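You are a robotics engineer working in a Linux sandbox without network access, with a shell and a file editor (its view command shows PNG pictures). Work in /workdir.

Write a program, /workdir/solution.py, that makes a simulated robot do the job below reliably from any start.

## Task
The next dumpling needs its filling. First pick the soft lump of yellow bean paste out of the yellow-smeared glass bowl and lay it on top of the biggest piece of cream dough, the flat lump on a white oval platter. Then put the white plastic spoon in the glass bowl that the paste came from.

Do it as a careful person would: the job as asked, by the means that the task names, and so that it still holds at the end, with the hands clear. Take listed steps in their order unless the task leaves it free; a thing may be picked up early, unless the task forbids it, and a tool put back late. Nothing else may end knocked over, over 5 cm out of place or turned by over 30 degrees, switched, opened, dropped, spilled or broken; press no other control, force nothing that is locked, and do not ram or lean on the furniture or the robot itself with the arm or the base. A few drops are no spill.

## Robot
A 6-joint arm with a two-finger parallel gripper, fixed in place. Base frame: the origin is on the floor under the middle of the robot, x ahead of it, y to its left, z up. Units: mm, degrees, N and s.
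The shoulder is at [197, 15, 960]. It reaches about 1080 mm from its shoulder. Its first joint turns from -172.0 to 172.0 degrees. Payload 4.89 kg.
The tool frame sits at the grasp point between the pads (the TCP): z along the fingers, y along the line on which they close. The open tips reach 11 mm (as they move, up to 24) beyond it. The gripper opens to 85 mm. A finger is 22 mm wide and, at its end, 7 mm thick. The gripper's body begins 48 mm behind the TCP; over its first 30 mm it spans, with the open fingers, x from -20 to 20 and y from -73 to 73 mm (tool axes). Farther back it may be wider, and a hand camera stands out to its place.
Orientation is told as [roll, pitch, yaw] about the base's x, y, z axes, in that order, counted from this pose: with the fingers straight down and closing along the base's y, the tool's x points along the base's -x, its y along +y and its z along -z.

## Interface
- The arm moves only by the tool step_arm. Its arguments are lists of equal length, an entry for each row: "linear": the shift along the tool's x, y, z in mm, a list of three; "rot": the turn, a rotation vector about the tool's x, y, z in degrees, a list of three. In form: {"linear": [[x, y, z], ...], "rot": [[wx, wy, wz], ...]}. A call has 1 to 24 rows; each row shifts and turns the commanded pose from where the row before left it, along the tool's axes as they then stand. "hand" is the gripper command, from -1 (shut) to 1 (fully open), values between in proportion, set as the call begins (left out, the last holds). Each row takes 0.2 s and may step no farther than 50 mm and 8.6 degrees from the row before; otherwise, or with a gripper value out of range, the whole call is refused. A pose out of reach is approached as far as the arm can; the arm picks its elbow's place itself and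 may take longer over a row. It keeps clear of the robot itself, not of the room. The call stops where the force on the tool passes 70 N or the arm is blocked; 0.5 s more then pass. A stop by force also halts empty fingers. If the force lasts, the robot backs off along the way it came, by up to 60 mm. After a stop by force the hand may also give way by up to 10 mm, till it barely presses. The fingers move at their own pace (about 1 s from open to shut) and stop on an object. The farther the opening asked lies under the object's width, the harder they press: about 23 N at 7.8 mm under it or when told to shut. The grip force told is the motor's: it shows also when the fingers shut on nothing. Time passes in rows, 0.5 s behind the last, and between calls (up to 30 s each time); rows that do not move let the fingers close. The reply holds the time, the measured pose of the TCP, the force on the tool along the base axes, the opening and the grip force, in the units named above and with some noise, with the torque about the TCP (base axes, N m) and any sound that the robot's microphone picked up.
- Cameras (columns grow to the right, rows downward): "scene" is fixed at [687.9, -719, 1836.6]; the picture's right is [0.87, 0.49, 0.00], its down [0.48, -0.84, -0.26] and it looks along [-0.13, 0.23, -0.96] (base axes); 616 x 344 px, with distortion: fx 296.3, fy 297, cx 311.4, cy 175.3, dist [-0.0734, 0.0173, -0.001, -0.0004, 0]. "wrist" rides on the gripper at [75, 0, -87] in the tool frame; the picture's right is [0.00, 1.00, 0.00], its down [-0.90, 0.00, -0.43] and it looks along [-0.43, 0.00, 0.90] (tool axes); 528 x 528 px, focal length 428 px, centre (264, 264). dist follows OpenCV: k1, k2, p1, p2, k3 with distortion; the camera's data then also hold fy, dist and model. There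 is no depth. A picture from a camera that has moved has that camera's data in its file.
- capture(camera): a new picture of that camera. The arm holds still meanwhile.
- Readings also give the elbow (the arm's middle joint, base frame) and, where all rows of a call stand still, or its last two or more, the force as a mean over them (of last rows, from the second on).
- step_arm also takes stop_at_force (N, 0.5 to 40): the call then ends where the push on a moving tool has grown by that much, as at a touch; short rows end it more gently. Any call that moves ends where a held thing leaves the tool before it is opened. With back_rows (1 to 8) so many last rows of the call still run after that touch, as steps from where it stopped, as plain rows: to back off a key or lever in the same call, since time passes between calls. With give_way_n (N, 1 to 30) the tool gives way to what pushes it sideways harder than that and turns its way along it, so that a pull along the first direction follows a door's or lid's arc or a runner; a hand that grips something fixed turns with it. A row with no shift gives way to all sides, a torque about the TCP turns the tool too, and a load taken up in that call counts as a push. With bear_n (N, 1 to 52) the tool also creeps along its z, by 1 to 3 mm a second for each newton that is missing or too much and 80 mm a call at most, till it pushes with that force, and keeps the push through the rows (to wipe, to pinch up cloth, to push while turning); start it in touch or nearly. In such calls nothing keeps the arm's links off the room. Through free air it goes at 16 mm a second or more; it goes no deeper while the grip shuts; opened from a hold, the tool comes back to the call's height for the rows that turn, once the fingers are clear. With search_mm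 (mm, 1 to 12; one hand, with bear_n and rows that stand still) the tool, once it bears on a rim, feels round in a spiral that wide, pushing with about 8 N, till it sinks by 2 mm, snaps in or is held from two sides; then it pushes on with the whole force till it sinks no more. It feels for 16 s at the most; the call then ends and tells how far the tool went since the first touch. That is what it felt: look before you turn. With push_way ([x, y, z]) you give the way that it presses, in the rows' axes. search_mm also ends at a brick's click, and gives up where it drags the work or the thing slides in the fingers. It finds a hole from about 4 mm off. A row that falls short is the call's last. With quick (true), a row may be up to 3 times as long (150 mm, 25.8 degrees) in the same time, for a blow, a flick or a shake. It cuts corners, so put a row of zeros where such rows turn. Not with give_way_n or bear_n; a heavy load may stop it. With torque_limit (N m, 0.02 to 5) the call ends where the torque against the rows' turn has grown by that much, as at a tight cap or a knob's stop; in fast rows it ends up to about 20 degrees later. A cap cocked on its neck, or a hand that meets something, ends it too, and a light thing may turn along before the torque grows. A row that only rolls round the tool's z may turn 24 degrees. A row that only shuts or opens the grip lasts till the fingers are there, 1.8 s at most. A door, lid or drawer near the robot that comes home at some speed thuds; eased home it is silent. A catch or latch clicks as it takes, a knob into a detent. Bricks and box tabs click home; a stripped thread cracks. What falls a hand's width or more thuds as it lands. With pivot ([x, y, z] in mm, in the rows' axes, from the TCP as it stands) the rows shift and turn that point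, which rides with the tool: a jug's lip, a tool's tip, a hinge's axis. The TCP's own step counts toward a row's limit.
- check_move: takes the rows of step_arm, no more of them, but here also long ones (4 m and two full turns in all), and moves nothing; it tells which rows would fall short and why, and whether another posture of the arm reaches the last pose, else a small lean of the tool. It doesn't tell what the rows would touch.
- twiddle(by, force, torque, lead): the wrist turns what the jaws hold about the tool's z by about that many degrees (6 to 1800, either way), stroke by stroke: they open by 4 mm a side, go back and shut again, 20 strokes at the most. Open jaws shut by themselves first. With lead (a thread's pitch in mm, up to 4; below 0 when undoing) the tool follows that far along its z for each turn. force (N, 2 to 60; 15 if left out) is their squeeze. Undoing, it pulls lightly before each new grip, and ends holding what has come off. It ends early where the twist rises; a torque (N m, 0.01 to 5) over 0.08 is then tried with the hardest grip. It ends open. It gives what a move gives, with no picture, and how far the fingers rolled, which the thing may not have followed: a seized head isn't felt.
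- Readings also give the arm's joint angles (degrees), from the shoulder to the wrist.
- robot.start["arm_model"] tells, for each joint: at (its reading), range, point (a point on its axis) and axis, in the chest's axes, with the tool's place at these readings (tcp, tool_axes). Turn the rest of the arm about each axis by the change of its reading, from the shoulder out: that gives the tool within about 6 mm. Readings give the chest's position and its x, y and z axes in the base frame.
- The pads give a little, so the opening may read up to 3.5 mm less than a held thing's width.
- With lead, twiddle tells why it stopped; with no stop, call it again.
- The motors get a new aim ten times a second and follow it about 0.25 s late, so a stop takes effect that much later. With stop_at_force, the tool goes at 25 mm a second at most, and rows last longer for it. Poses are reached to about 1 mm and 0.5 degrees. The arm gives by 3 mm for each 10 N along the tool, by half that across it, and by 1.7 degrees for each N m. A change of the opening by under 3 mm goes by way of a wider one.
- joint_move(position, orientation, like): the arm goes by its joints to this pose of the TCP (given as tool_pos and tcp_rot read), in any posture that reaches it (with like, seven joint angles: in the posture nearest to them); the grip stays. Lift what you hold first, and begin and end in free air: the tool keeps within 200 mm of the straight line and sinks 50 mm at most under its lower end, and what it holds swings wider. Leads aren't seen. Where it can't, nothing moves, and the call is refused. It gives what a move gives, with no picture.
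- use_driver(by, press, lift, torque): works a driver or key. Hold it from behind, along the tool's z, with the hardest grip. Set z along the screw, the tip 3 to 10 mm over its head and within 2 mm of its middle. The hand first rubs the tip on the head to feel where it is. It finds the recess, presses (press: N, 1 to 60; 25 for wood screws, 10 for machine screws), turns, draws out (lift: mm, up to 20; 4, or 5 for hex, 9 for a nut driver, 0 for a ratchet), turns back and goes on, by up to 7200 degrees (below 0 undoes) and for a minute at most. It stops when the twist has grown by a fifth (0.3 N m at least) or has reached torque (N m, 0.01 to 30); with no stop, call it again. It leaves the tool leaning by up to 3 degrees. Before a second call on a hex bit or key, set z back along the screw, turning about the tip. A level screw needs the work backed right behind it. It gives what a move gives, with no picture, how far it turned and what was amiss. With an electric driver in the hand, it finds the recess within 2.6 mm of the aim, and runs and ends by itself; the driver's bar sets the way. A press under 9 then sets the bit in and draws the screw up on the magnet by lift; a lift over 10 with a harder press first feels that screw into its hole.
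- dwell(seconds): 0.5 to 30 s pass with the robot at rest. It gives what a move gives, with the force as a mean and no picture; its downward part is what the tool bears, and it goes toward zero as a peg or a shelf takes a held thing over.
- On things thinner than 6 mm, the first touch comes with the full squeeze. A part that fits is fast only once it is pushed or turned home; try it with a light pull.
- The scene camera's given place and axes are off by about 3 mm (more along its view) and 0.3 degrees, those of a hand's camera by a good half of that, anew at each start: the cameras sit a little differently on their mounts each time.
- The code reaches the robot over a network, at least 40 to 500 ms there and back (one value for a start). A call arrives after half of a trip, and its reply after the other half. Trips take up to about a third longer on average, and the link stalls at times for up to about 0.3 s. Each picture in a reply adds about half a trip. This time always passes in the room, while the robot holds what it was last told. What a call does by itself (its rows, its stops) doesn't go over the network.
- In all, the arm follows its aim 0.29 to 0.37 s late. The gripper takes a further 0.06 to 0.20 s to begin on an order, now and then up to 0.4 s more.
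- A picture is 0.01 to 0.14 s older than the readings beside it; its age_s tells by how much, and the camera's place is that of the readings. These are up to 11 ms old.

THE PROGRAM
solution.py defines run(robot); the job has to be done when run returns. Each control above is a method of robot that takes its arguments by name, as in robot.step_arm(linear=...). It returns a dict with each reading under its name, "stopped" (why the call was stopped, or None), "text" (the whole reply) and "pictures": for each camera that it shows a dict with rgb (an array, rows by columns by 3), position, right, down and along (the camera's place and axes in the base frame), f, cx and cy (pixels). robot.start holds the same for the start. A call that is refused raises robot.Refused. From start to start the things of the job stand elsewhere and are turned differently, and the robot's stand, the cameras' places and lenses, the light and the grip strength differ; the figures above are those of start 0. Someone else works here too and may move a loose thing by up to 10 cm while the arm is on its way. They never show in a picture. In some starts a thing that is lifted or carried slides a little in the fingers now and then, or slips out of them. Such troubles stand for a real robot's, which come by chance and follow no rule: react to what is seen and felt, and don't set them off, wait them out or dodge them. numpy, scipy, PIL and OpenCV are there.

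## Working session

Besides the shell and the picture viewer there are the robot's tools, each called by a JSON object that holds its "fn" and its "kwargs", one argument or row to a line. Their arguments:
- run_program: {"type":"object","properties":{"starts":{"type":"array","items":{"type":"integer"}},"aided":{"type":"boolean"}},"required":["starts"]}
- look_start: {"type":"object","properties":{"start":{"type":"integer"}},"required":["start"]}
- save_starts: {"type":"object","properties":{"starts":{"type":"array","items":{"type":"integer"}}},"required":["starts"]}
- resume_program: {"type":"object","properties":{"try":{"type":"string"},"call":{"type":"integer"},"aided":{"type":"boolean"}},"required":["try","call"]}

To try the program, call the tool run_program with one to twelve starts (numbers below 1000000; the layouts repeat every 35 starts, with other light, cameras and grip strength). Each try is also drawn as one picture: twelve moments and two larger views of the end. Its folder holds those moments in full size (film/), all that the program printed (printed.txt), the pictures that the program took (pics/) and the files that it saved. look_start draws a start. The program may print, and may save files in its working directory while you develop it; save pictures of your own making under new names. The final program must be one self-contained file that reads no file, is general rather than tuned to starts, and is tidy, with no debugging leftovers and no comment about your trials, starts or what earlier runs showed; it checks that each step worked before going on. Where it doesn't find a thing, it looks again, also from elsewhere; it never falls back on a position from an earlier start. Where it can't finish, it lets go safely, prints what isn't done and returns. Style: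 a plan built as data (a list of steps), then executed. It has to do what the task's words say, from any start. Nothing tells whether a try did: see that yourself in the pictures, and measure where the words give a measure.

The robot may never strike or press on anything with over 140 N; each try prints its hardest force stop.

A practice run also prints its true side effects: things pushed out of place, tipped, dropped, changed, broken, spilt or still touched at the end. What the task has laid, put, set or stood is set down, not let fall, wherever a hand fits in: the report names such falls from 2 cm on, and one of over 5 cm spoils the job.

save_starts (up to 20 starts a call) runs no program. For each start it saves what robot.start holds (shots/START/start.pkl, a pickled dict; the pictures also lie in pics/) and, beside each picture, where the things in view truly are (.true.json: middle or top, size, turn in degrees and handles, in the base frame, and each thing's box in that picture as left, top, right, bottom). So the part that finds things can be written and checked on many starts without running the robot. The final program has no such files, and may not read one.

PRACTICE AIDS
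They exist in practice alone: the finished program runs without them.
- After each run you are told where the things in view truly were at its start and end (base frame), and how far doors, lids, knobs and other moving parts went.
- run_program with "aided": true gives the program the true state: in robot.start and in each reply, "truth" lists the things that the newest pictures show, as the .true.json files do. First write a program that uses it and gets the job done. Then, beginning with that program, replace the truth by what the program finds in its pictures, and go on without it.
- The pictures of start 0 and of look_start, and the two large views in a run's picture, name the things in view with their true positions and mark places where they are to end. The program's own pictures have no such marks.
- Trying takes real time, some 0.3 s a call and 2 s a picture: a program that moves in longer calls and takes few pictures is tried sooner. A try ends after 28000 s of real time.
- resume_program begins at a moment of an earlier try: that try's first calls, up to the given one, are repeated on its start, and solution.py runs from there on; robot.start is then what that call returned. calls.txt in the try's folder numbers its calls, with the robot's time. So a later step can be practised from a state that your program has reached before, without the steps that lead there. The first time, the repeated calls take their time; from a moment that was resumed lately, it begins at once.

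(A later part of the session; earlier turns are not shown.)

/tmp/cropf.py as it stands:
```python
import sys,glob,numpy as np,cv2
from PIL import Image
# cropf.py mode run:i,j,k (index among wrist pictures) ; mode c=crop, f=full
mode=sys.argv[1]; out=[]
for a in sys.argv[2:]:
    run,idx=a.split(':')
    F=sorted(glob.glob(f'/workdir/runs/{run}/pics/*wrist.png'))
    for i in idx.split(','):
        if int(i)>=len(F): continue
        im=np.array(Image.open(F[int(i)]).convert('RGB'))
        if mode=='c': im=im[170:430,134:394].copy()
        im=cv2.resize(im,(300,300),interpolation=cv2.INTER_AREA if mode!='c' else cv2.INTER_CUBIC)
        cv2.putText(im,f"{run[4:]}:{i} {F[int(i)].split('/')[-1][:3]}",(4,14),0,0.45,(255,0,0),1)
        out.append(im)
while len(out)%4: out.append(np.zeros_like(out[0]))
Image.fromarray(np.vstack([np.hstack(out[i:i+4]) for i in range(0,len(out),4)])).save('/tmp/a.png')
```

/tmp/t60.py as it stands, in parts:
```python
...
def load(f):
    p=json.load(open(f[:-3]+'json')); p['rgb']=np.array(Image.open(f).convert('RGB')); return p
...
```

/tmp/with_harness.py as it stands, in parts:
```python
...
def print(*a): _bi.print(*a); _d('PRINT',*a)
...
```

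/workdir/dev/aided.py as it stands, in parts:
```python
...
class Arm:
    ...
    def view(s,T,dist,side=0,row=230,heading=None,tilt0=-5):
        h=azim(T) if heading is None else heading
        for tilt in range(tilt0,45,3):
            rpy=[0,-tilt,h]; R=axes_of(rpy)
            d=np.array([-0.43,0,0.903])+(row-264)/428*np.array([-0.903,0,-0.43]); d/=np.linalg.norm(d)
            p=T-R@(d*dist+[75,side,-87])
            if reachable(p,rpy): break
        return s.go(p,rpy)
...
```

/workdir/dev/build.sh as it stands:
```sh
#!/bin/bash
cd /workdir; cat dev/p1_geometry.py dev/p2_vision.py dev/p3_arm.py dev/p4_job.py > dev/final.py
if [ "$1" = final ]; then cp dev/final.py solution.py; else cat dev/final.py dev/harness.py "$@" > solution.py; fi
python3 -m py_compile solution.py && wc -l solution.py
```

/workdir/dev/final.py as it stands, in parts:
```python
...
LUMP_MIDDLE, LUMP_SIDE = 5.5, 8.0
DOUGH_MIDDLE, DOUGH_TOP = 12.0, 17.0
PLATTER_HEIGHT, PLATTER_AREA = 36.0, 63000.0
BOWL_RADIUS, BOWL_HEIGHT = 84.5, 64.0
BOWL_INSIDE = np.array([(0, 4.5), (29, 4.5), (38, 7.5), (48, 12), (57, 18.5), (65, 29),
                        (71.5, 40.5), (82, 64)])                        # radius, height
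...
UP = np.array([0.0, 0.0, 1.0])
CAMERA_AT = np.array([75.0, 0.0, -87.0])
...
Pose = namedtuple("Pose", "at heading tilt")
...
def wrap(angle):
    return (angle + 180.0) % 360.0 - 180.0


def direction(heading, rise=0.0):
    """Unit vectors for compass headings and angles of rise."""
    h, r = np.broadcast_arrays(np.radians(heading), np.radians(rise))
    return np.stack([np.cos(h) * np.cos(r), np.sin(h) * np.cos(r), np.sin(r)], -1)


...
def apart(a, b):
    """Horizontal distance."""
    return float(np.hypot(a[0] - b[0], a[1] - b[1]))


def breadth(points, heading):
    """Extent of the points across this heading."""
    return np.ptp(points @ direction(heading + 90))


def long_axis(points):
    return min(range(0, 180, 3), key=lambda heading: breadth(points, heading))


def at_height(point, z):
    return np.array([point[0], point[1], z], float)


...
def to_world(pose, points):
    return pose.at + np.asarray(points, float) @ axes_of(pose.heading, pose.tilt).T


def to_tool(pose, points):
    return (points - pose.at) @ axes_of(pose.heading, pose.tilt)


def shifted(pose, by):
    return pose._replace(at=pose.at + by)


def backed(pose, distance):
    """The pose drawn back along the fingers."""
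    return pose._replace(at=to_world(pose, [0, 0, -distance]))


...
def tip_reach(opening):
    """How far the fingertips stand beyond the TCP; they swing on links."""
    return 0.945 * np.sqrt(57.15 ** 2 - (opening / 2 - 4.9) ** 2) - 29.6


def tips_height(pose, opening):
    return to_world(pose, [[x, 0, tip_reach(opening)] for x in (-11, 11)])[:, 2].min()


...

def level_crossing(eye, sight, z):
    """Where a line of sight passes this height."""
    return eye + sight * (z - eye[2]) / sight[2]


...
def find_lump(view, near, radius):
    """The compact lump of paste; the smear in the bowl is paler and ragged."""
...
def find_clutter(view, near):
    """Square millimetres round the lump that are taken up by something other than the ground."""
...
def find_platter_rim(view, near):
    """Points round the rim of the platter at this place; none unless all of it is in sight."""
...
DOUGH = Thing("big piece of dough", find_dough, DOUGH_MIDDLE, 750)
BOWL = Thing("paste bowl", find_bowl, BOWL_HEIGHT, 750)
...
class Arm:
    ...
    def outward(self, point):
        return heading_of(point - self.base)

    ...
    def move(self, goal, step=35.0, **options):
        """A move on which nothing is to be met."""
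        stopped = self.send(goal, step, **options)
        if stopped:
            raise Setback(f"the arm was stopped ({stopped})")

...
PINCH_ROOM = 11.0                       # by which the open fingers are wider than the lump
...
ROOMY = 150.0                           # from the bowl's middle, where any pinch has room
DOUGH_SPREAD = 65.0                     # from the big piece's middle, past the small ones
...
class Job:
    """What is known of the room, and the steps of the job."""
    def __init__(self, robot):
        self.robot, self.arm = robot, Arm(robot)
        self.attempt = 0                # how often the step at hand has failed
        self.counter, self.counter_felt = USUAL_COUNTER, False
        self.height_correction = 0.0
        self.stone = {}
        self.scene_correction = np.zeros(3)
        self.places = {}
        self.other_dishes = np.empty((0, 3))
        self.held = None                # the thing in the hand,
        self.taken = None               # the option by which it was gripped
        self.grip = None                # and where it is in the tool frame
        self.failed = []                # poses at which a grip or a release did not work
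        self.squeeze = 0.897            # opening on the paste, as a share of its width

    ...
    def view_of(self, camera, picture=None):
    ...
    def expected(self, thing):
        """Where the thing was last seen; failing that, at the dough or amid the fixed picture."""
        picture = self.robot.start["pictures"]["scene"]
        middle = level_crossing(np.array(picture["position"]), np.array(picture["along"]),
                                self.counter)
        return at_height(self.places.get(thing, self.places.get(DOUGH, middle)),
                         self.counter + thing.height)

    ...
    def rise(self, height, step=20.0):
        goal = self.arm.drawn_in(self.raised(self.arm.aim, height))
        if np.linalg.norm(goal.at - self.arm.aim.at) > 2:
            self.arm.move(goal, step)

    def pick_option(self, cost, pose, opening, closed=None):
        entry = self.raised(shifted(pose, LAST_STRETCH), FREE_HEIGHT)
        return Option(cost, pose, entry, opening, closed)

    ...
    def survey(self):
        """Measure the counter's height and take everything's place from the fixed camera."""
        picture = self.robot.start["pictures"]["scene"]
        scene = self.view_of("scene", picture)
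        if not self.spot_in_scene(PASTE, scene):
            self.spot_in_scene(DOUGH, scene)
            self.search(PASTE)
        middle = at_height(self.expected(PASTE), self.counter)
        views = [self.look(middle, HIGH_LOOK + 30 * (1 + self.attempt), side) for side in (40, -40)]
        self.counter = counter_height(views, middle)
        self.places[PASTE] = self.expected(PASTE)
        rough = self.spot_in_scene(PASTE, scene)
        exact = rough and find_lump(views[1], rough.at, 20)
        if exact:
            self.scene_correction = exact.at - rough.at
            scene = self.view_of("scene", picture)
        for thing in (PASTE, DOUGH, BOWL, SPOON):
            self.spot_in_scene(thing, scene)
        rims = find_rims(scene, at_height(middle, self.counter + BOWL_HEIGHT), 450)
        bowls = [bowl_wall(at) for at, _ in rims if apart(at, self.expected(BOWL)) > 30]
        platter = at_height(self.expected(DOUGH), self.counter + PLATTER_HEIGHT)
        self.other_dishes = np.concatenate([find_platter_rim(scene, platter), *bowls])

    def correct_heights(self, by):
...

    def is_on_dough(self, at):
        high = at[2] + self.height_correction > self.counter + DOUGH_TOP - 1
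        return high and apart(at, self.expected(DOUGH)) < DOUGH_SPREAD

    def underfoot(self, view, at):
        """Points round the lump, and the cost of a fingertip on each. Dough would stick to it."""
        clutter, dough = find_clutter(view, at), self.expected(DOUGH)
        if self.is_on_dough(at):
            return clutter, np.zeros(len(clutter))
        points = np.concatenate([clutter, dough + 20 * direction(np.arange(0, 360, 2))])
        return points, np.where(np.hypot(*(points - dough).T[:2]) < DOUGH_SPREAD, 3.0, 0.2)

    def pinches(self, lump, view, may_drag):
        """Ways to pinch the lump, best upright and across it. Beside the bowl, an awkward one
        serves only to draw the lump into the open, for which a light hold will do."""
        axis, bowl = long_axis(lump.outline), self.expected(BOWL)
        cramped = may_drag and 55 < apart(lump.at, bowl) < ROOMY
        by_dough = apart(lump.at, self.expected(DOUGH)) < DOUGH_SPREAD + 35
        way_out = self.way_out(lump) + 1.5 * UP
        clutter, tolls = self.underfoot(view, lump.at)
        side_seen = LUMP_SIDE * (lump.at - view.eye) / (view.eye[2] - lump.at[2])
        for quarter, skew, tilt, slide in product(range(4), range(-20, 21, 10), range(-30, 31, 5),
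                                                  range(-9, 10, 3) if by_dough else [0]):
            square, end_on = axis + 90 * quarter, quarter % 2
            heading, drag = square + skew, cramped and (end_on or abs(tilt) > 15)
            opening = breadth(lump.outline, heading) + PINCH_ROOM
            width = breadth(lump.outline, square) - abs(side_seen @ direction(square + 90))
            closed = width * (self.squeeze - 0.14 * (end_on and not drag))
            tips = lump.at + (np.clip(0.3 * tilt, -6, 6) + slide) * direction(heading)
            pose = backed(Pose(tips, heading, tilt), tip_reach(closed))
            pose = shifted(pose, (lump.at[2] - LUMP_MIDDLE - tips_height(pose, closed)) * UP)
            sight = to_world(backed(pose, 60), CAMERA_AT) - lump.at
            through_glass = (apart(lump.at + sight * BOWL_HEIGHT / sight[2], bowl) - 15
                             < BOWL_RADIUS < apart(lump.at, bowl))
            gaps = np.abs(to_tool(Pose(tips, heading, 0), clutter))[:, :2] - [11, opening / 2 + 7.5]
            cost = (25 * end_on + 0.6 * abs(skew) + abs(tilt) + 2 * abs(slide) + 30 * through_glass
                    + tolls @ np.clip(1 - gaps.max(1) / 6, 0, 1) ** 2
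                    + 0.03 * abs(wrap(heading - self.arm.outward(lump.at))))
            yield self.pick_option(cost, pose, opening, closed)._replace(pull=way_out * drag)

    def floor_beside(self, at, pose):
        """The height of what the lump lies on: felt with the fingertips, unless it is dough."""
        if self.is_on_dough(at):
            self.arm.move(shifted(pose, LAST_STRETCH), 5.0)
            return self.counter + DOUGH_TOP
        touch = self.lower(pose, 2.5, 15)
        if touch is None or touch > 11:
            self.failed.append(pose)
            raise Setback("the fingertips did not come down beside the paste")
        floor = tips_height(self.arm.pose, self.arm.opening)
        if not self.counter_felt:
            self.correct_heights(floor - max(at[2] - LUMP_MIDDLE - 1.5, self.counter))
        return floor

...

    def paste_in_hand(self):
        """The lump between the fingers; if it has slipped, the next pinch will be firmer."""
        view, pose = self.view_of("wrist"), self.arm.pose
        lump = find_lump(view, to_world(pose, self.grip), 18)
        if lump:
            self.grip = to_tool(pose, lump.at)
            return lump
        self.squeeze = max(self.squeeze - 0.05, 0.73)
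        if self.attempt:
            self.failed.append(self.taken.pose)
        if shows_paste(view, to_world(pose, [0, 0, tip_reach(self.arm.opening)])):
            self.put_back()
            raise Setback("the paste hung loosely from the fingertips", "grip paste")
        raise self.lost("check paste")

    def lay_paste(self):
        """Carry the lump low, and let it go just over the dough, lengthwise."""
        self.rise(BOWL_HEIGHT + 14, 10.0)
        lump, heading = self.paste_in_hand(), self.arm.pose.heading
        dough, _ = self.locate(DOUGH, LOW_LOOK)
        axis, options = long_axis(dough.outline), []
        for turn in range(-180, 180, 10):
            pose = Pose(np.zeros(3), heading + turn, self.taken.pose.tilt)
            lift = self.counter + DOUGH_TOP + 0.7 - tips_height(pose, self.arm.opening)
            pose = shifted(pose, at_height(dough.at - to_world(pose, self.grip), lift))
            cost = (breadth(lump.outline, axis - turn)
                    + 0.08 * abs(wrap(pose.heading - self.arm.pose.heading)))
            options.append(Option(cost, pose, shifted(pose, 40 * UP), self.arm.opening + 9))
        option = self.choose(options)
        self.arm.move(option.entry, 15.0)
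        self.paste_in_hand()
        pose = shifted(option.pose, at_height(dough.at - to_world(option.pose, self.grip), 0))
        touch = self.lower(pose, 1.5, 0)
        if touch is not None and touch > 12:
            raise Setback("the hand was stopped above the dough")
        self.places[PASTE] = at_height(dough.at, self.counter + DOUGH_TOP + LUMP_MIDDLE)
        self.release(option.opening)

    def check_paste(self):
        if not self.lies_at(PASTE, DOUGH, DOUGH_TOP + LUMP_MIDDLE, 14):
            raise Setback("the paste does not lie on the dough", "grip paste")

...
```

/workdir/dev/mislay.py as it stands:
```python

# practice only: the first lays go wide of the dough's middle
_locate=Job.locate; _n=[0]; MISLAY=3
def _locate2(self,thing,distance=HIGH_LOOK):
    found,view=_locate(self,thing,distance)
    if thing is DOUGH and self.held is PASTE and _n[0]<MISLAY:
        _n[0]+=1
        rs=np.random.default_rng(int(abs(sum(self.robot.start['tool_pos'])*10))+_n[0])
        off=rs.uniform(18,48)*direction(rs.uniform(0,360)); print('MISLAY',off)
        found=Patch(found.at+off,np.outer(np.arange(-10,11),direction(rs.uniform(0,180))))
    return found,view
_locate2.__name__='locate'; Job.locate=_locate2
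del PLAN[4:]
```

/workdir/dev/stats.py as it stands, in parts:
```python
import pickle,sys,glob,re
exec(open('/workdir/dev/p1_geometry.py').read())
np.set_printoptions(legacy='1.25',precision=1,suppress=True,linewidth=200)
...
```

{"fn": "run_program", "kwargs": {
  "starts": [121,126,140,3,4,9],
  "aided": true
}}

```text
start 121: the program ran to its end; ended at 511 s after 319 calls; force stops 0; side effects: none; picture: runs/077_start121/film.png
truly, at the start (base frame, mm): bean paste lump middle [741.0, -560.0, 805.0]; dough lump middle [748.0, -277.0, 810.0]; plastic spoon middle [859.0, -298.0, 823.0], turned -174.0 degrees; glass paste bowl middle [704.0, -759.0, 832.0], turned -56.0 degrees; dinner plate middle [368.0, -820.0, 812.0], turned -135.0 degrees
truly, at the end (base frame, mm): bean paste lump middle [747.0, -555.0, 805.0]; dough lump middle [748.0, -277.0, 810.0]; plastic spoon middle [859.0, -298.0, 823.0], turned -174.0 degrees; glass paste bowl middle [704.0, -759.0, 832.0], turned -56.0 degrees; untied leaf parcel middle [810.0, -410.0, 811.0]; untied leaf parcel middle [842.0, -380.0, 810.0]; oval platter middle [793.0, -323.0, 818.0], turned -151.0 degrees; glass oil bowl middle [992.0, -579.0, 832.0], turned -135.0 degrees; dough piece middle [784.0, -298.0, 811.0]; dough piece middle [776.0, -280.0, 811.0]; leaf shred middle [1049.0, -546.0, 801.0]; rice bowl middle [1049.0, -452.0, 826.0], turned -135.0 degrees; banana leaf middle [1044.0, -712.0, 801.0]; banana leaf middle [1063.0, -726.0, 808.0]
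truly, parts that move: top island drawer unit drawer slides from 0 (shut) to 475 (open) mm: 0 at the start, 0 to 0 on the way, 0 at the end
w18.9 | w18.7 | w18.9 | w18.7 STUCK 1,13 z808,805 | w19.2 | w19.3 | w16.5 | w18.2 LOST | w18.3 | w18.4 LOST STUCK -5,-0 z805,805 | w19.0 | w18.9 | w18.9 | w18.9

start 126: the program ran to its end; ended at 152 s after 94 calls; force stops 0; side effects: none; picture: runs/077_start126/film.png
truly, at the start (base frame, mm): bean paste lump middle [741.0, -489.0, 805.0]; dough lump middle [748.0, -207.0, 810.0]; plastic spoon middle [859.0, -227.0, 823.0], turned -174.0 degrees; glass paste bowl middle [693.0, -711.0, 832.0], turned -86.0 degrees
truly, at the end (base frame, mm): bean paste lump middle [731.0, -498.0, 803.0]; dough lump middle [748.0, -207.0, 810.0]; plastic spoon middle [859.0, -227.0, 823.0], turned -174.0 degrees; glass paste bowl middle [693.0, -711.0, 832.0], turned -86.0 degrees; glass oil bowl middle [992.0, -508.0, 832.0], turned -135.0 degrees; untied leaf parcel middle [810.0, -339.0, 811.0]; untied leaf parcel middle [842.0, -309.0, 810.0]; banana leaf middle [1045.0, -641.0, 801.0]; banana leaf middle [1063.0, -655.0, 808.0]; leaf shred middle [1049.0, -475.0, 801.0]; oval platter middle [793.0, -252.0, 818.0], turned -150.0 degrees; rice bowl middle [1049.0, -381.0, 826.0], turned -135.0 degrees; dough piece middle [784.0, -228.0, 811.0]; bean tub lid middle [569.0, -944.0, 897.0], turned -135.0 degrees; dough piece middle [776.0, -209.0, 811.0]; bean tub middle [569.0, -944.0, 850.0], turned -135.0 degrees
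truly, parts that move: top island drawer unit drawer slides from 0 (shut) to 475 (open) mm: 0 at the start, 0 to 0 on the way, 0 at the end
w16.5 | w18.6 LOST | w18.0 LOST | the bean paste is no

start 140: the program ran to its end; ended at 568 s after 311 calls; force stops 0; side effects: none; picture: runs/077_start140/film.png
truly, at the start (base frame, mm): bean paste lump middle [671.0, -560.0, 805.0]; dough lump middle [677.0, -277.0, 810.0]; plastic spoon middle [788.0, -298.0, 823.0], turned -174.0 degrees; glass paste bowl middle [625.0, -753.0, 832.0], turned -28.0 degrees; leaf shred middle [512.0, -459.0, 801.0]; leaf shred middle [518.0, -468.0, 801.0]
truly, at the end (base frame, mm): bean paste lump middle [684.0, -530.0, 805.0]; dough lump middle [677.0, -277.0, 810.0]; plastic spoon middle [788.0, -298.0, 823.0], turned -174.0 degrees; glass paste bowl middle [625.0, -753.0, 832.0], turned -28.0 degrees; untied leaf parcel middle [739.0, -410.0, 811.0]; untied leaf parcel middle [771.0, -380.0, 810.0]; oval platter middle [723.0, -323.0, 818.0], turned -150.0 degrees; dough piece middle [713.0, -298.0, 811.0]; glass oil bowl middle [921.0, -579.0, 832.0], turned -135.0 degrees; dough piece middle [706.0, -280.0, 811.0]; rice bowl middle [978.0, -452.0, 826.0], turned -135.0 degrees; banana leaf middle [974.0, -712.0, 801.0]; banana leaf middle [992.0, -726.0, 808.0]
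truly, parts that move: top island drawer unit drawer slides from 0 (shut) to 475 (open) mm: 0 at the start, 0 to 0 on the way, 0 at the end
w18.7 | w18.7 | w18.6 STUCK 1,14 z807,805 | w18.9 | w18.7 | w18.6 | w19.0 | w19.4 | w19.3 | w18.9 | w18.5 | w18.2 | w18.3 STUCK -1,16 z807,805 | w18.4

start 3: the program ran to its end; ended at 475 s after 297 calls; force stops 0; side effects: none; picture: runs/077_start3/film.png
truly, at the start (base frame, mm): bean paste lump middle [706.0, -524.0, 805.0]; dough lump middle [712.0, -242.0, 810.0]; plastic spoon middle [824.0, -263.0, 823.0], turned -174.0 degrees; glass paste bowl middle [678.0, -727.0, 832.0], turned -45.0 degrees
truly, at the end (base frame, mm): bean paste lump middle [700.0, -529.0, 805.0]; dough lump middle [712.0, -242.0, 810.0]; plastic spoon middle [824.0, -263.0, 823.0], turned -174.0 degrees; glass paste bowl middle [678.0, -727.0, 832.0], turned -45.0 degrees; untied leaf parcel middle [775.0, -374.0, 811.0]; untied leaf parcel middle [806.0, -345.0, 810.0]; oval platter middle [758.0, -288.0, 818.0], turned -150.0 degrees; glass oil bowl middle [956.0, -544.0, 832.0], turned -135.0 degrees; dough piece middle [749.0, -263.0, 811.0]; dough piece middle [741.0, -245.0, 811.0]; second island drawer unit drawer middle [726.0, -496.0, 551.0], slid to 0.0 (shut 0.0, open 475.0); rice bowl middle [1013.0, -417.0, 826.0], turned -135.0 degrees; banana leaf middle [1009.0, -677.0, 801.0]; banana leaf middle [1028.0, -691.0, 808.0]; third island drawer unit drawer middle [726.0, -496.0, 418.0], slid to 0.0 (shut 0.0, open 475.0)
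truly, parts that move: top island drawer unit drawer slides from 0 (shut) to 475 (open) mm: 0 at the start, 0 to 0 on the way, 0 at the end; second island drawer unit drawer slides from 0 (shut) to 475 (open) mm: 0 at the start, 0 to 0 on the way, 0 at the end; third island drawer unit drawer slides from 0 (shut) to 475 (open) mm: 0 at the start, 0 to 0 on the way, 0 at the end
w18.7 | w18.9 | w19.3 | w19.0 | w18.8 | w18.5 | w19.0 | w19.1 | w19.1 | w18.3 | w18.6 | w18.4 | w18.6 | w18.6

start 4: the program ran to its end; ended at 556 s after 297 calls; force stops 0; side effects: none; picture: runs/077_start4/film.png
truly, at the start (base frame, mm): bean paste lump middle [741.0, -489.0, 805.0]; dough lump middle [748.0, -207.0, 810.0]; plastic spoon middle [859.0, -227.0, 823.0], turned -174.0 degrees; glass paste bowl middle [677.0, -679.0, 832.0], turned -88.0 degrees; leaf shred middle [583.0, -388.0, 801.0]; leaf shred middle [588.0, -397.0, 801.0]; dinner plate middle [368.0, -749.0, 812.0], turned -135.0 degrees
truly, at the end (base frame, mm): bean paste lump middle [748.0, -474.0, 805.0]; dough lump middle [748.0, -207.0, 810.0]; plastic spoon middle [859.0, -227.0, 823.0], turned -174.0 degrees; glass paste bowl middle [677.0, -679.0, 832.0], turned -88.0 degrees; untied leaf parcel middle [810.0, -339.0, 811.0]; untied leaf parcel middle [842.0, -309.0, 810.0]; oval platter middle [793.0, -252.0, 818.0], turned -150.0 degrees; glass oil bowl middle [992.0, -508.0, 832.0], turned -135.0 degrees; dough piece middle [784.0, -228.0, 811.0]; dough piece middle [776.0, -209.0, 811.0]; leaf shred middle [1049.0, -475.0, 801.0]; rice bowl middle [1049.0, -381.0, 826.0], turned -135.0 degrees; banana leaf middle [1045.0, -641.0, 801.0]; banana leaf middle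 [1063.0, -655.0, 808.0]
truly, parts that move: top island drawer unit drawer slides from 0 (shut) to 475 (open) mm: 0 at the start, 0 to 0 on the way, 0 at the end
w18.2 | w18.4 | w18.2 | w18.4 | w18.7 | w18.9 | w18.9 | w18.9 | w18.6 | w18.7 | w18.8 | w18.6 | w19.4 | w19.1

start 9: the program ran to its end; ended at 467 s after 297 calls; force stops 0; side effects: none; picture: runs/077_start9/film.png
truly, at the start (base frame, mm): bean paste lump middle [741.0, -560.0, 805.0]; dough lump middle [748.0, -277.0, 810.0]; plastic spoon middle [859.0, -298.0, 823.0], turned -174.0 degrees; glass paste bowl middle [658.0, -753.0, 832.0], turned -56.0 degrees; leaf shred middle [582.0, -459.0, 801.0]
truly, at the end (base frame, mm): bean paste lump middle [741.0, -555.0, 805.0]; dough lump middle [748.0, -277.0, 810.0]; plastic spoon middle [859.0, -298.0, 823.0], turned -174.0 degrees; glass paste bowl middle [658.0, -753.0, 832.0], turned -56.0 degrees; untied leaf parcel middle [810.0, -410.0, 811.0]; untied leaf parcel middle [842.0, -380.0, 810.0]; oval platter middle [793.0, -323.0, 818.0], turned -151.0 degrees; glass oil bowl middle [992.0, -579.0, 832.0], turned -135.0 degrees; dough piece middle [784.0, -298.0, 811.0]; dough piece middle [776.0, -280.0, 811.0]; leaf shred middle [1049.0, -546.0, 801.0]; rice bowl middle [1049.0, -452.0, 826.0], turned -135.0 degrees; banana leaf middle [1044.0, -712.0, 801.0]; banana leaf middle [1063.0, -726.0, 808.0]
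truly, parts that move: top island drawer unit drawer slides from 0 (shut) to 475 (open) mm: 0 at the start, 0 to 0 on the way, 0 at the end
w18.9 | w18.7 | w19.0 | w18.9 | w19.0 | w19.0 | w19.1 | w18.4 | w18.2 | w18.5 | w18.4 | w18.7 | w18.9 | w19.1
```

```bash
cd /workdir; python3 /tmp/cropf.py c 077_start126:4,5,6,7,10,11,13,16,17,19,20,21; grep -v "^   " runs/077_start126/debug.txt | sed -n 9,24p | cut -c1-190; grep -n "choose\|PRINT" runs/077_start126/debug.txt | cut -c1-150
```

```text
9 t=18.7 grip_paste/pinch/hover/set_opening 1 {'hand': -0.23} [775.6, -428.9, 1001.1] [0.1, 4.8, -35.7] w 33.4 0.0 F [-0.5, 0.5, -0.4]  
10 t=20.5 grip_paste/pinch/hover/move/send 5 {} [741.9, -494.9, 932.3] [0.0, -0.2, -45.0] w 33.4 0.1 F [0.2, 0.0, -0.1]  
11 t=23.8 grip_paste/pinch/hover/feel/send 12 {'stop_at_force': 4.0} [740.2, -485.6, 884.1] [-0.1, 0.3, -44.9] w 33.4 0.1 F [-0.1, -0.9, 0.5]  
12 PIC 4 wrist grip_paste/pinch/hover/view_of
13 t=27.3 grip_paste/pinch/floor_beside/lower/feel/send 12 {'stop_at_force': 3.5} [742.2, -489.8, 834.3] [0.0, -0.2, -44.9] w 33.4 0.0 F [-0.6, -0.9, 0.1]  
14 t=29.6 grip_paste/pinch/floor_beside/lower/feel/send 16 {'stop_at_force': 2.5} [740.8, -490.9, 823.4] [0.0, -0.2, -44.9] w 33.4 0.0 F [0.6, 0.8, 0.6] stopped in row 8: the force on the to
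15 t=31.1 grip_paste/pinch/move/send 3 {} [740.3, -490.8, 825.4] [0.0, -0.2, -45.0] w 33.4 0.1 F [0.0, -0.6, 0.0]  
16 t=32.5 grip_paste/pinch/close_softly/set_opening 1 {'hand': -0.56} [740.3, -490.4, 825.8] [0.0, -0.2, -44.9] w 16.5 0.7 F [0.5, 0.4, -0.1]  
17 t=34.3 move/send 5 {} [740.5, -490.6, 850.7] [0.0, -0.2, -44.9] w 16.5 0.2 F [0.2, 0.0, -0.4]  
18 PIC 5 wrist 
19 t=36.8 move/send 7 {} [740.6, -490.7, 825.9] [0.0, -0.2, -44.9] w 16.5 0.1 F [0.4, 0.1, -0.1]  
20 t=38.1 set_opening 1 {'hand': -0.4} [740.6, -490.7, 826.0] [0.0, -0.2, -44.9] w 25.6 0.1 F [-0.2, -0.1, 0.2]  
21 t=40.5 move/send 8 {} [740.6, -491.9, 834.8] [0.0, -0.2, -44.9] w 25.6 0.0 F [0.0, -0.2, -0.2]  
22 PIC 6 wrist 
23 t=45.2 move/send 18 {} [740.3, -490.0, 856.8] [0.0, -0.2, -45.0] w 25.6 0.1 F [0.1, 0.1, -0.2]  
24 PIC 7 wrist 
29:       choose (0.3, (array([ 740.9, -490.4,  823.1]), 315.0, 0.0), 32.6, 18.6, 'counter', 800.5)
60:       choose (0.3, (array([ 739.8, -492.7,  823.2]), 315.0, 0.0), 30.1, 18.6, 'counter', 800.1)
89:       choose (0.3, (array([ 739.4, -493.4,  823.9]), 315.0, 0.0), 31.9, 18.6, 'counter', 800.1)
148:PRINT w16.5 | w18.6 LOST | w18.0 LOST | the bean paste is no
```

View /tmp/a.png

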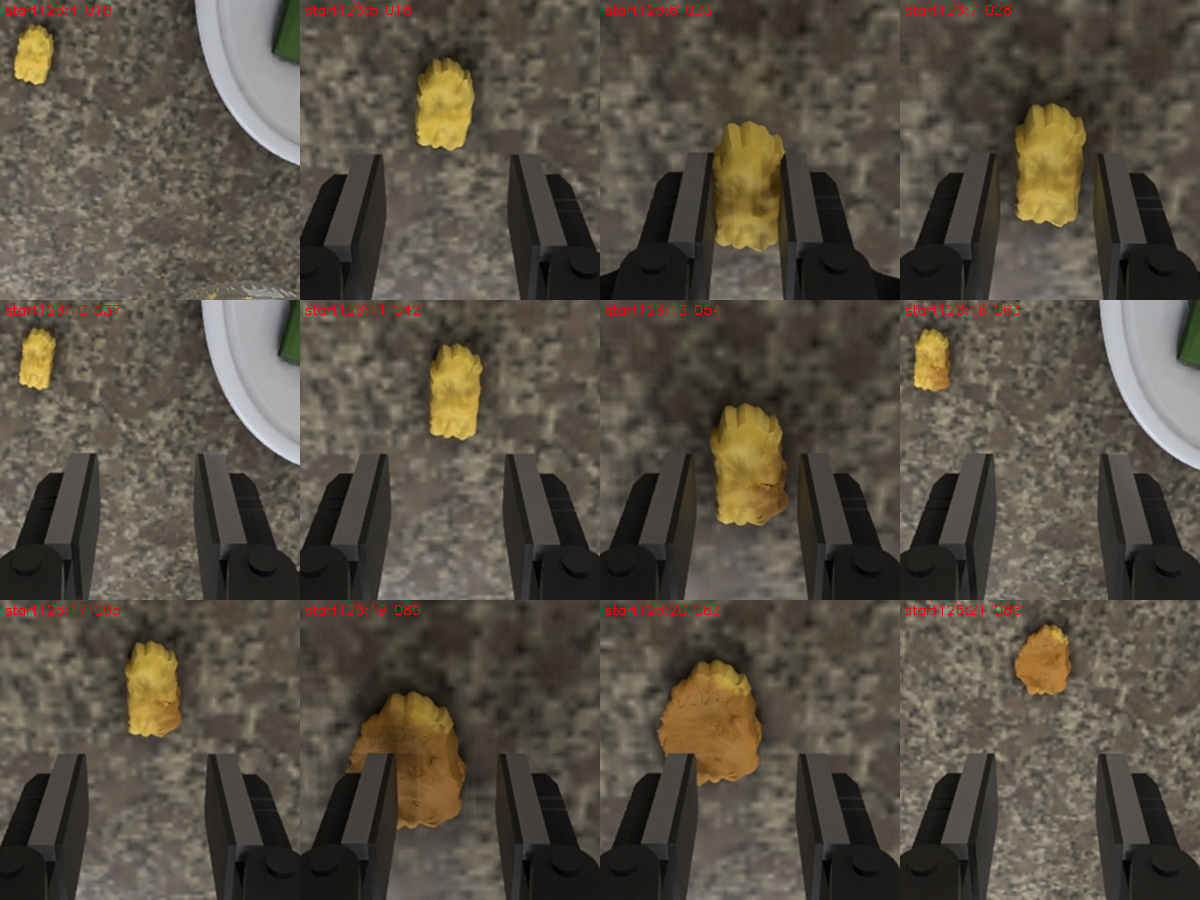

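```bash
cd /workdir; python3 - <<'EOF'
p='/workdir/dev/p1_geometry.py'; s=open(p).read()
def rep(a,b):
    global s
    assert s.count(a)==1,(s.count(a),a); s=s.replace(a,b)
rep('''PLATTER_HEIGHT, PLATTER_AREA = 36.0, 63000.0
''','''PLATTER_HEIGHT, PLATTER_AREA = 36.0, 63000.0
PLATTER_INSIDE = np.array([(0, PLATTER_HEIGHT), (58, 5.5)])             # from the rim, height
''')
rep('''def level_crossing(''','''def platter_ground(rim, point):
    """Height and upward slope of the platter with this rim at a point; nought off the platter."""
    polygon = rim[:, :2].astype(np.float32)
    depths = [cv2.pointPolygonTest(polygon, (point[:2] + step).tolist(), True) if len(rim) else -1
              for step in ((0, 0), (10, 0), (0, 10), (-10, 0), (0, -10))]
    heights = np.interp(depths, *PLATTER_INSIDE.T) * (depths[0] > 0)
    return heights[0], np.append(heights[1:3] - heights[3:], 0) / 20


def level_crossing(''')
open(p,'w').write(s)
p='/workdir/dev/p4_job.py'; s=open(p).read()
rep('''        self.other_dishes = np.empty((0, 3))
''','''        self.platter_rim = self.other_dishes = np.empty((0, 3))
''')
rep('''        self.other_dishes = np.concatenate([find_platter_rim(scene, platter), *bowls])
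''','''        self.platter_rim = find_platter_rim(scene, platter)
        self.other_dishes = np.concatenate([self.platter_rim, *bowls])
''')
a=s.index('    def is_on_dough('); b=s.index('    def floor_beside(')
s=s[:a]+'''    def is_on_dough(self, at):
        ground = self.counter + max(platter_ground(self.platter_rim, at)[0], PLATTER_INSIDE[-1, 1])
        high = at[2] + self.height_correction - LUMP_MIDDLE > ground + 5
        return high and apart(at, self.expected(DOUGH)) < DOUGH_SPREAD

    def underfoot(self, view, at):
        """The ground's slope at the lump, things round it, and the cost of a fingertip on each.
        Dough that is pressed sticks to the finger."""
        clutter, dough = find_clutter(view, at), self.expected(DOUGH)
        if self.is_on_dough(at):
            return 0 * UP, clutter, np.zeros(len(clutter))
        points = np.concatenate([clutter, dough + 20 * direction(np.arange(0, 360, 2))])
        tolls = np.where(np.hypot(*(points - dough).T[:2]) < DOUGH_SPREAD, 3.0, 0.2)
        return platter_ground(self.platter_rim, at)[1], points, tolls

    def pinches(self, lump, view, may_drag):
        """Ways to pinch the lump, best square to the ground and across it. Beside the bowl, an
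        awkward one serves only to draw the lump into the open, for which a light hold will do."""
        axis, bowl = long_axis(lump.outline), self.expected(BOWL)
        cramped = may_drag and 55 < apart(lump.at, bowl) < ROOMY
        by_dough = apart(lump.at, self.expected(DOUGH)) < DOUGH_SPREAD + 35
        way_out = self.way_out(lump) + 1.5 * UP
        slope, clutter, tolls = self.underfoot(view, lump.at)
        side_seen = LUMP_SIDE * (lump.at - view.eye) / (view.eye[2] - lump.at[2])
        for quarter, skew, tilt, slide in product(range(4), range(-20, 21, 10), range(-30, 31, 5),
                                                  range(-9, 10, 3) if by_dough else [0]):
            square, end_on = axis + 90 * quarter, quarter % 2
            heading, drag = square + skew, cramped and (end_on or abs(tilt) > 15)
            lean = tilt - np.degrees(np.arctan(slope @ direction(heading)))
            opening = breadth(lump.outline, heading) + PINCH_ROOM
            width = breadth(lump.outline, square) - abs(side_seen @ direction(square + 90))
            closed = width * (self.squeeze - 0.14 * (end_on and not drag))
            tips = lump.at + (np.clip(0.3 * tilt, -6, 6) + slide) * direction(heading)
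            pose = backed(Pose(tips, heading, tilt), tip_reach(closed))
            pose = shifted(pose, (lump.at[2] - LUMP_MIDDLE - tips_height(pose, closed)) * UP)
            sight = to_world(backed(pose, 60), CAMERA_AT) - lump.at
            through_glass = (apart(lump.at + sight * BOWL_HEIGHT / sight[2], bowl) - 15
                             < BOWL_RADIUS < apart(lump.at, bowl))
            gaps = np.abs(to_tool(Pose(tips, heading, 0), clutter))[:, :2] - [11, opening / 2 + 7.5]
            cost = (25 * end_on + 0.6 * abs(skew) + abs(lean) + 2 * abs(slide) + 30 * through_glass
                    + tolls @ np.clip(1 - gaps.max(1) / 6, 0, 1) ** 2
                    + 4 * opening * abs(slope @ direction(heading + 90))
                    + 0.03 * abs(wrap(heading - self.arm.outward(lump.at))))
            yield self.pick_option(cost, pose, opening, closed)._replace(pull=way_out * drag)

'''+s[b:]
rep("max(self.squeeze - 0.05, 0.73)","max(self.squeeze - 0.04, 0.78)")
rep('''        """Carry the lump low, and let it go just over the dough, lengthwise."""
        self.rise(BOWL_HEIGHT + 14, 10.0)
        lump, heading = self.paste_in_hand(), self.arm.pose.heading
''','''        """Carry the lump low and let it go just over the dough. The fingers open along the dough,
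        so that the lump stays on it if it clings to one and rolls over."""
        self.rise(BOWL_HEIGHT + 14, 10.0)
        self.check_paste_held()
''')
rep('''        axis, options = long_axis(dough.outline), []
        for turn in range(-180, 180, 10):
            pose = Pose(np.zeros(3), heading + turn, self.taken.pose.tilt)
''','''        lengthwise, options = direction(long_axis(dough.outline)), []
        for turn in range(-180, 180, 10):
            pose = Pose(np.zeros(3), self.arm.pose.heading + turn, self.taken.pose.tilt)
''')
rep('''            cost = (breadth(lump.outline, axis - turn)
                    + 0.08 * abs(wrap(pose.heading - self.arm.pose.heading)))
''','''            cost = 30 * abs(direction(pose.heading) @ lengthwise) + 0.08 * abs(turn)
''')
rep('''        self.arm.move(option.entry, 15.0)
        self.paste_in_hand()
''','''        self.arm.move(option.entry, 15.0)
        self.check_paste_held()
''')
rep('''    def paste_in_hand(self):
        """The lump between the fingers; if it has slipped, the next pinch will be firmer."""
''','''    def check_paste_held(self):
        """Note where the lump is in the hand; if it has slipped, the next pinch will be firmer."""
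''')
rep('''            self.grip = to_tool(pose, lump.at)
            return lump
''','''            self.grip = to_tool(pose, lump.at)
            return
''')
rep("DOUGH_TOP + LUMP_MIDDLE, 14):","DOUGH_TOP + LUMP_MIDDLE, 19):")
open(p,'w').write(s)
EOF
sed -i 's/MISLAY=3/MISLAY=2/' dev/mislay.py
dev/build.sh dev/mislay.py; awk 'length>100' dev/final.py
cat > /tmp/t62.py <<'EOF'
import pickle
exec(open('/workdir/dev/final.py').read())
np.set_printoptions(legacy='1.25',precision=2,suppress=True,linewidth=200)
class R: pass
for n,offs in ((1,[(-26,-22,815),(-38,17,817)]),(2,[(-35,15,816)]),(4,[(-17,-47,812),(22,-58,812)]),(6,[(-45,-7,820),(-41,-4,818),(0,0,0),(0,35,0),(0,50,0),(0,-282,0)]),(9,[(-40,-29,816)])):
    rb=R(); rb.start=pickle.load(open(f'/workdir/shots/{n%35}/start.pkl','rb')); job=Job(rb)
    L=pickle.load(open(f'/workdir/runs/076_start{n}/log.pkl','rb')); T=L[0]['truth']; d=np.array(T['dough lump']['centre']); at=np.array(T['bean paste lump']['centre'])
    sc=job.view_of('scene',rb.start['pictures']['scene']); job.scene_correction=at_height(at-find_lump(sc,at,30).at,0); sc=job.view_of('scene',rb.start['pictures']['scene'])
    rim=find_platter_rim(sc,at_height(d,836))
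    for o in offs:
        h,s=platter_ground(rim,d+[o[0],o[1],0]); print(n,o,round(800+h+5.5,1),s)
print(platter_ground(np.empty((0,3)),d))
EOF
python3 /tmp/t62.py
```

```text
1290 solution.py
1 (-26, -22, 815) 811.0 [-0.26 -0.04  0.  ]
1 (-38, 17, 817) 818.4 [-0.51  0.1   0.  ]
2 (-35, 15, 816) 816.6 [-0.51  0.13  0.  ]
4 (-17, -47, 812) 811.0 [-0.14  0.    0.  ]
4 (22, -58, 812) 811.0 [0. 0. 0.]
6 (-45, -7, 820) 819.9 [-0.53  0.04  0.  ]
6 (-41, -4, 818) 817.8 [-0.52  0.05  0.  ]
6 (0, 0, 0) 811.0 [0. 0. 0.]
6 (0, 35, 0) 811.0 [0. 0. 0.]
6 (0, 50, 0) 812.6 [-0.13  0.34  0.  ]
6 (0, -282, 0) 805.5 [0. 0. 0.]
9 (-40, -29, 816) 818.2 [-0.52 -0.1   0.  ]
(0.0, array([0., 0., 0.]))
```

{"fn": "run_program", "kwargs": {
  "starts": [1,2,6,9,11,13],
  "aided": true
}}

```text
start 1: the program ran to its end; ended at 285 s after 166 calls; force stops 0; side effects: none; picture: runs/078_start1/film.png
truly, at the start (base frame, mm): bean paste lump middle [635.0, -524.0, 805.0]; dough lump middle [642.0, -242.0, 810.0]; plastic spoon middle [753.0, -263.0, 823.0], turned -174.0 degrees; glass paste bowl middle [523.0, -620.0, 832.0], turned -140.0 degrees; dough piece middle [670.0, -245.0, 811.0]; dough piece middle [678.0, -263.0, 811.0]; oval platter middle [687.0, -288.0, 818.0], turned -150.0 degrees; leaf shred middle [476.0, -424.0, 801.0]; leaf shred middle [482.0, -433.0, 801.0]; untied leaf parcel middle [704.0, -375.0, 811.0]; untied leaf parcel middle [736.0, -345.0, 810.0]
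truly, at the end (base frame, mm): bean paste lump middle [652.0, -277.0, 815.0]; dough lump middle [642.0, -242.0, 810.0]; plastic spoon middle [753.0, -263.0, 823.0], turned -174.0 degrees; glass paste bowl middle [523.0, -620.0, 832.0], turned -140.0 degrees; oval platter middle [687.0, -288.0, 818.0], turned -150.0 degrees; dough piece middle [678.0, -263.0, 811.0]; dough piece middle [670.0, -245.0, 811.0]; untied leaf parcel middle [704.0, -375.0, 811.0]; untied leaf parcel middle [736.0, -345.0, 810.0]; rice bowl middle [943.0, -417.0, 826.0], turned -135.0 degrees; glass oil bowl middle [886.0, -544.0, 832.0], turned -135.0 degrees; tied leaf parcel middle [983.0, -150.0, 810.0]
truly, parts that move: top island drawer unit drawer slides from 0 (shut) to 475 (open) mm: 0 at the start, 0 to 0 on the way, 0 at the end; second island drawer unit drawer slides from 0 (shut) to 475 (open) mm: 0 at the start, 0 to 0 on the way, 0 at the end
MISLAY [-21.4 -19.7   0. ]
check paste: the paste does not lie on the dough
lay paste: the bean paste is not in the hand
check paste: the paste does not lie on the dough
MISLAY [  1.  -19.2   0. ]
check paste: the paste does not lie on the dough
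lay paste: the bean paste is not in the hand
check paste: the paste does not lie on the dough
lay paste: the bean paste is not in the hand
check paste: the paste does not lie on the dough
lay paste: the bean paste is not in the hand
check paste: the paste does not lie on the dough
lay paste: the bean paste is not in the hand
check paste: the paste does not lie on the dough
Not done: pinch the bean paste; lay it on the biggest piece of dough; see that it lies there

start 2: the program ran to its end; ended at 425 s after 252 calls; force stops 0; side effects: none; picture: runs/078_start2/film.png
truly, at the start (base frame, mm): bean paste lump middle [777.0, -524.0, 805.0]; dough lump middle [783.0, -242.0, 810.0]; plastic spoon middle [894.0, -263.0, 823.0], turned -174.0 degrees; glass paste bowl middle [697.0, -717.0, 832.0], turned -106.0 degrees
truly, at the end (base frame, mm): bean paste lump middle [753.0, -214.0, 813.0]; dough lump middle [781.0, -241.0, 810.0]; plastic spoon middle [893.0, -262.0, 823.0], turned -173.0 degrees; glass paste bowl middle [697.0, -717.0, 832.0], turned -106.0 degrees; dough piece middle [810.0, -244.0, 811.0]; dough piece middle [818.0, -262.0, 811.0]; oval platter middle [827.0, -286.0, 818.0], turned -150.0 degrees; untied leaf parcel middle [875.0, -344.0, 810.0]; untied leaf parcel middle [844.0, -373.0, 811.0]; tied leaf parcel middle [1125.0, -150.0, 810.0]; tied leaf parcel middle [1135.0, -182.0, 813.0]; rice bowl middle [1084.0, -417.0, 826.0], turned -135.0 degrees; leaf tie middle [1154.0, -225.0, 817.0]; tied leaf parcel middle [1162.0, -153.0, 810.0]; tie offcut middle [1193.0, -124.0, 810.0]; glass oil bowl middle [1027.0, -544.0, 832.0], turned -135.0 degrees
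truly, parts that move: top island drawer unit drawer slides from 0 (shut) to 475 (open) mm: 0 at the start, 0 to 0 on the way, 0 at the end; second island drawer unit drawer slides from 0 (shut) to 475 (open) mm: 0 at the start, 0 to 0 on the way, 0 at the end
MISLAY [-36.1  18.2   0. ]
check paste: the paste does not lie on the dough
lay paste: the bean paste is not in the hand
check paste: the paste does not lie on the dough
lay paste: the bean paste is not in the hand
check paste: the paste does not lie on the dough
grip paste: the fingertips did not come down beside the paste
grip paste: the fingertips did not come down beside the paste
lay paste: the bean paste is not in the hand
check paste: the paste does not lie on the dough
grip paste: the fingertips did not come down beside the paste
grip paste: the fingertips did not come down beside the paste
grip paste: the fingertips did not come down beside the paste
lay paste: the bean paste is not in the hand
check paste: the paste does not lie on the dough
grip paste: the fingertips did not come down beside the paste
lay paste: the bean paste is not in the hand
check paste: the paste does not lie on the dough
grip paste: the fingertips did not come down beside the paste
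grip paste: the fingertips did not come down beside the paste
Not done: pinch the bean paste; lay it on the biggest piece of dough; see that it lies there

start 6: the program ran to its end; ended at 289 s after 163 calls; force stops 0; side effects: none; picture: runs/078_start6/film.png
truly, at the start (base frame, mm): bean paste lump middle [671.0, -560.0, 805.0]; dough lump middle [677.0, -277.0, 810.0]; plastic spoon middle [788.0, -298.0, 823.0], turned -174.0 degrees; glass paste bowl middle [541.0, -689.0, 832.0], turned -142.0 degrees; dinner plate middle [297.0, -820.0, 812.0], turned -135.0 degrees; tongs middle [135.0, -962.0, 815.0], turned -43.0 degrees
truly, at the end (base frame, mm): bean paste lump middle [632.0, -289.0, 820.0]; dough lump middle [678.0, -278.0, 810.0]; plastic spoon middle [776.0, -301.0, 821.0], turned -178.0 degrees; glass paste bowl middle [541.0, -689.0, 832.0], turned -142.0 degrees; dough piece middle [684.0, -290.0, 820.0]; dough piece middle [705.0, -282.0, 811.0]; oval platter middle [723.0, -323.0, 818.0], turned -150.0 degrees; untied leaf parcel middle [739.0, -410.0, 811.0]; untied leaf parcel middle [771.0, -380.0, 810.0]; rice bowl middle [978.0, -452.0, 826.0], turned -135.0 degrees
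truly, parts that move: top island drawer unit drawer slides from 0 (shut) to 475 (open) mm: 0 at the start, 0 to 0 on the way, 0 at the end; second island drawer unit drawer slides from 0 (shut) to 475 (open) mm: 0 at the start, 0 to 0 on the way, 0 at the end
MISLAY [ 18.9 -17.2   0. ]
check paste: the paste does not lie on the dough
lay paste: the bean paste is not in the hand
check paste: the paste does not lie on the dough
lay paste: the bean paste is not in the hand
check paste: the paste does not lie on the dough
MISLAY [-43.6  -5.3   0. ]
check paste: the paste does not lie on the dough
lay paste: the bean paste is not in the hand
check paste: the paste does not lie on the dough
lay paste: the bean paste is not in the hand
check paste: the paste does not lie on the dough
lay paste: the bean paste is not in the hand
check paste: the paste does not lie on the dough
Not done: pinch the bean paste; lay it on the biggest piece of dough; see that it lies there

start 9: the program ran to its end; ended at 182 s after 110 calls; force stops 0; side effects: none; picture: runs/078_start9/film.png
truly, at the start (base frame, mm): bean paste lump middle [741.0, -560.0, 805.0]; dough lump middle [748.0, -277.0, 810.0]; plastic spoon middle [859.0, -298.0, 823.0], turned -174.0 degrees; glass paste bowl middle [658.0, -753.0, 832.0], turned -56.0 degrees; leaf shred middle [582.0, -459.0, 801.0]
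truly, at the end (base frame, mm): bean paste lump middle [743.0, -275.0, 822.0]; dough lump middle [745.0, -277.0, 810.0]; plastic spoon middle [857.0, -299.0, 823.0], turned -174.0 degrees; glass paste bowl middle [658.0, -753.0, 832.0], turned -56.0 degrees; dough piece middle [774.0, -280.0, 811.0]; dough piece middle [782.0, -299.0, 811.0]; oval platter middle [791.0, -323.0, 818.0], turned -151.0 degrees; untied leaf parcel middle [839.0, -381.0, 810.0]; untied leaf parcel middle [807.0, -410.0, 811.0]; rice bowl middle [1049.0, -452.0, 826.0], turned -135.0 degrees; glass oil bowl middle [992.0, -579.0, 832.0], turned -135.0 degrees
truly, parts that move: top island drawer unit drawer slides from 0 (shut) to 475 (open) mm: 0 at the start, 0 to 0 on the way, 0 at the end; second island drawer unit drawer slides from 0 (shut) to 475 (open) mm: 0 at the start, 0 to 0 on the way, 0 at the end
MISLAY [-38.2 -27.2   0. ]
check paste: the paste does not lie on the dough
lay paste: the bean paste is not in the hand
check paste: the paste does not lie on the dough
MISLAY [ 24.2 -41.    0. ]
lay paste: the bean paste is not in the hand
check paste: the paste does not lie on the dough
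Done: the paste lies on the dough and the spoon in the paste bowl.

start 11: the program ran to its end; ended at 304 s after 164 calls; force stops 0; side effects: none; picture: runs/078_start11/film.png
truly, at the start (base frame, mm): bean paste lump middle [741.0, -560.0, 805.0]; dough lump middle [748.0, -277.0, 810.0]; plastic spoon middle [859.0, -298.0, 823.0], turned -174.0 degrees; glass paste bowl middle [727.0, -759.0, 832.0], turned -174.0 degrees; dough piece middle [776.0, -280.0, 811.0]; dough piece middle [784.0, -298.0, 811.0]; oval platter middle [793.0, -323.0, 818.0], turned -150.0 degrees
truly, at the end (base frame, mm): bean paste lump middle [729.0, -241.0, 813.0]; dough lump middle [746.0, -277.0, 810.0]; plastic spoon middle [859.0, -298.0, 823.0], turned -174.0 degrees; glass paste bowl middle [727.0, -759.0, 832.0], turned -174.0 degrees; dough piece middle [776.0, -280.0, 811.0]; dough piece middle [784.0, -298.0, 811.0]; oval platter middle [793.0, -323.0, 818.0], turned -150.0 degrees; untied leaf parcel middle [841.0, -380.0, 810.0]; untied leaf parcel middle [810.0, -409.0, 811.0]; rice bowl middle [1049.0, -452.0, 826.0], turned -135.0 degrees
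truly, parts that move: top island drawer unit drawer slides from 0 (shut) to 475 (open) mm: 0 at the start, 0 to 0 on the way, 0 at the end
MISLAY [ -7.8 -21.9   0. ]
check paste: the paste does not lie on the dough
lay paste: the bean paste is not in the hand
check paste: the paste does not lie on the dough
lay paste: the bean paste is not in the hand
check paste: the paste does not lie on the dough
lay paste: the bean paste is not in the hand
check paste: the paste does not lie on the dough
lay paste: the bean paste is not in the hand
check paste: the paste does not lie on the dough
lay paste: the bean paste is not in the hand
check paste: the paste does not lie on the dough
MISLAY [-23.   25.2   0. ]
check paste: the paste does not lie on the dough
Not done: pinch the bean paste; lay it on the biggest piece of dough; see that it lies there

start 13: the program ran to its end; ended at 198 s after 106 calls; force stops 0; side effects: none; picture: runs/078_start13/film.png
truly, at the start (base frame, mm): bean paste lump middle [706.0, -524.0, 805.0]; dough lump middle [712.0, -242.0, 810.0]; plastic spoon middle [824.0, -263.0, 823.0], turned -174.0 degrees; glass paste bowl middle [532.0, -643.0, 832.0], turned 143.0 degrees; leaf shred middle [547.0, -424.0, 801.0]; leaf shred middle [553.0, -433.0, 801.0]
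truly, at the end (base frame, mm): bean paste lump middle [713.0, -239.0, 821.0]; dough lump middle [712.0, -242.0, 810.0]; plastic spoon middle [824.0, -263.0, 823.0], turned -174.0 degrees; glass paste bowl middle [532.0, -643.0, 832.0], turned 143.0 degrees; dough piece middle [741.0, -245.0, 811.0]; dough piece middle [749.0, -263.0, 811.0]; oval platter middle [758.0, -288.0, 818.0], turned -150.0 degrees; untied leaf parcel middle [775.0, -374.0, 811.0]; rice bowl middle [1013.0, -417.0, 826.0], turned -135.0 degrees; tied leaf parcel middle [1054.0, -150.0, 810.0]; tied leaf parcel middle [1064.0, -182.0, 813.0]; leaf tie middle [1083.0, -225.0, 817.0]; glass oil bowl middle [956.0, -544.0, 832.0], turned -135.0 degrees
truly, parts that move: top island drawer unit drawer slides from 0 (shut) to 475 (open) mm: 0 at the start, 0 to 0 on the way, 0 at the end; second island drawer unit drawer slides from 0 (shut) to 475 (open) mm: 0 at the start, 0 to 0 on the way, 0 at the end; third island drawer unit drawer slides from 0 (shut) to 475 (open) mm: 0 at the start, 0 to 0 on the way, 0 at the end
MISLAY [-9.4 17.6  0. ]
check paste: the paste does not lie on the dough
lay paste: the bean paste is not in the hand
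check paste: the paste does not lie on the dough
MISLAY [ 29.5 -17.8   0. ]
check paste: the paste does not lie on the dough
Done: the paste lies on the dough and the spoon in the paste bowl.
```

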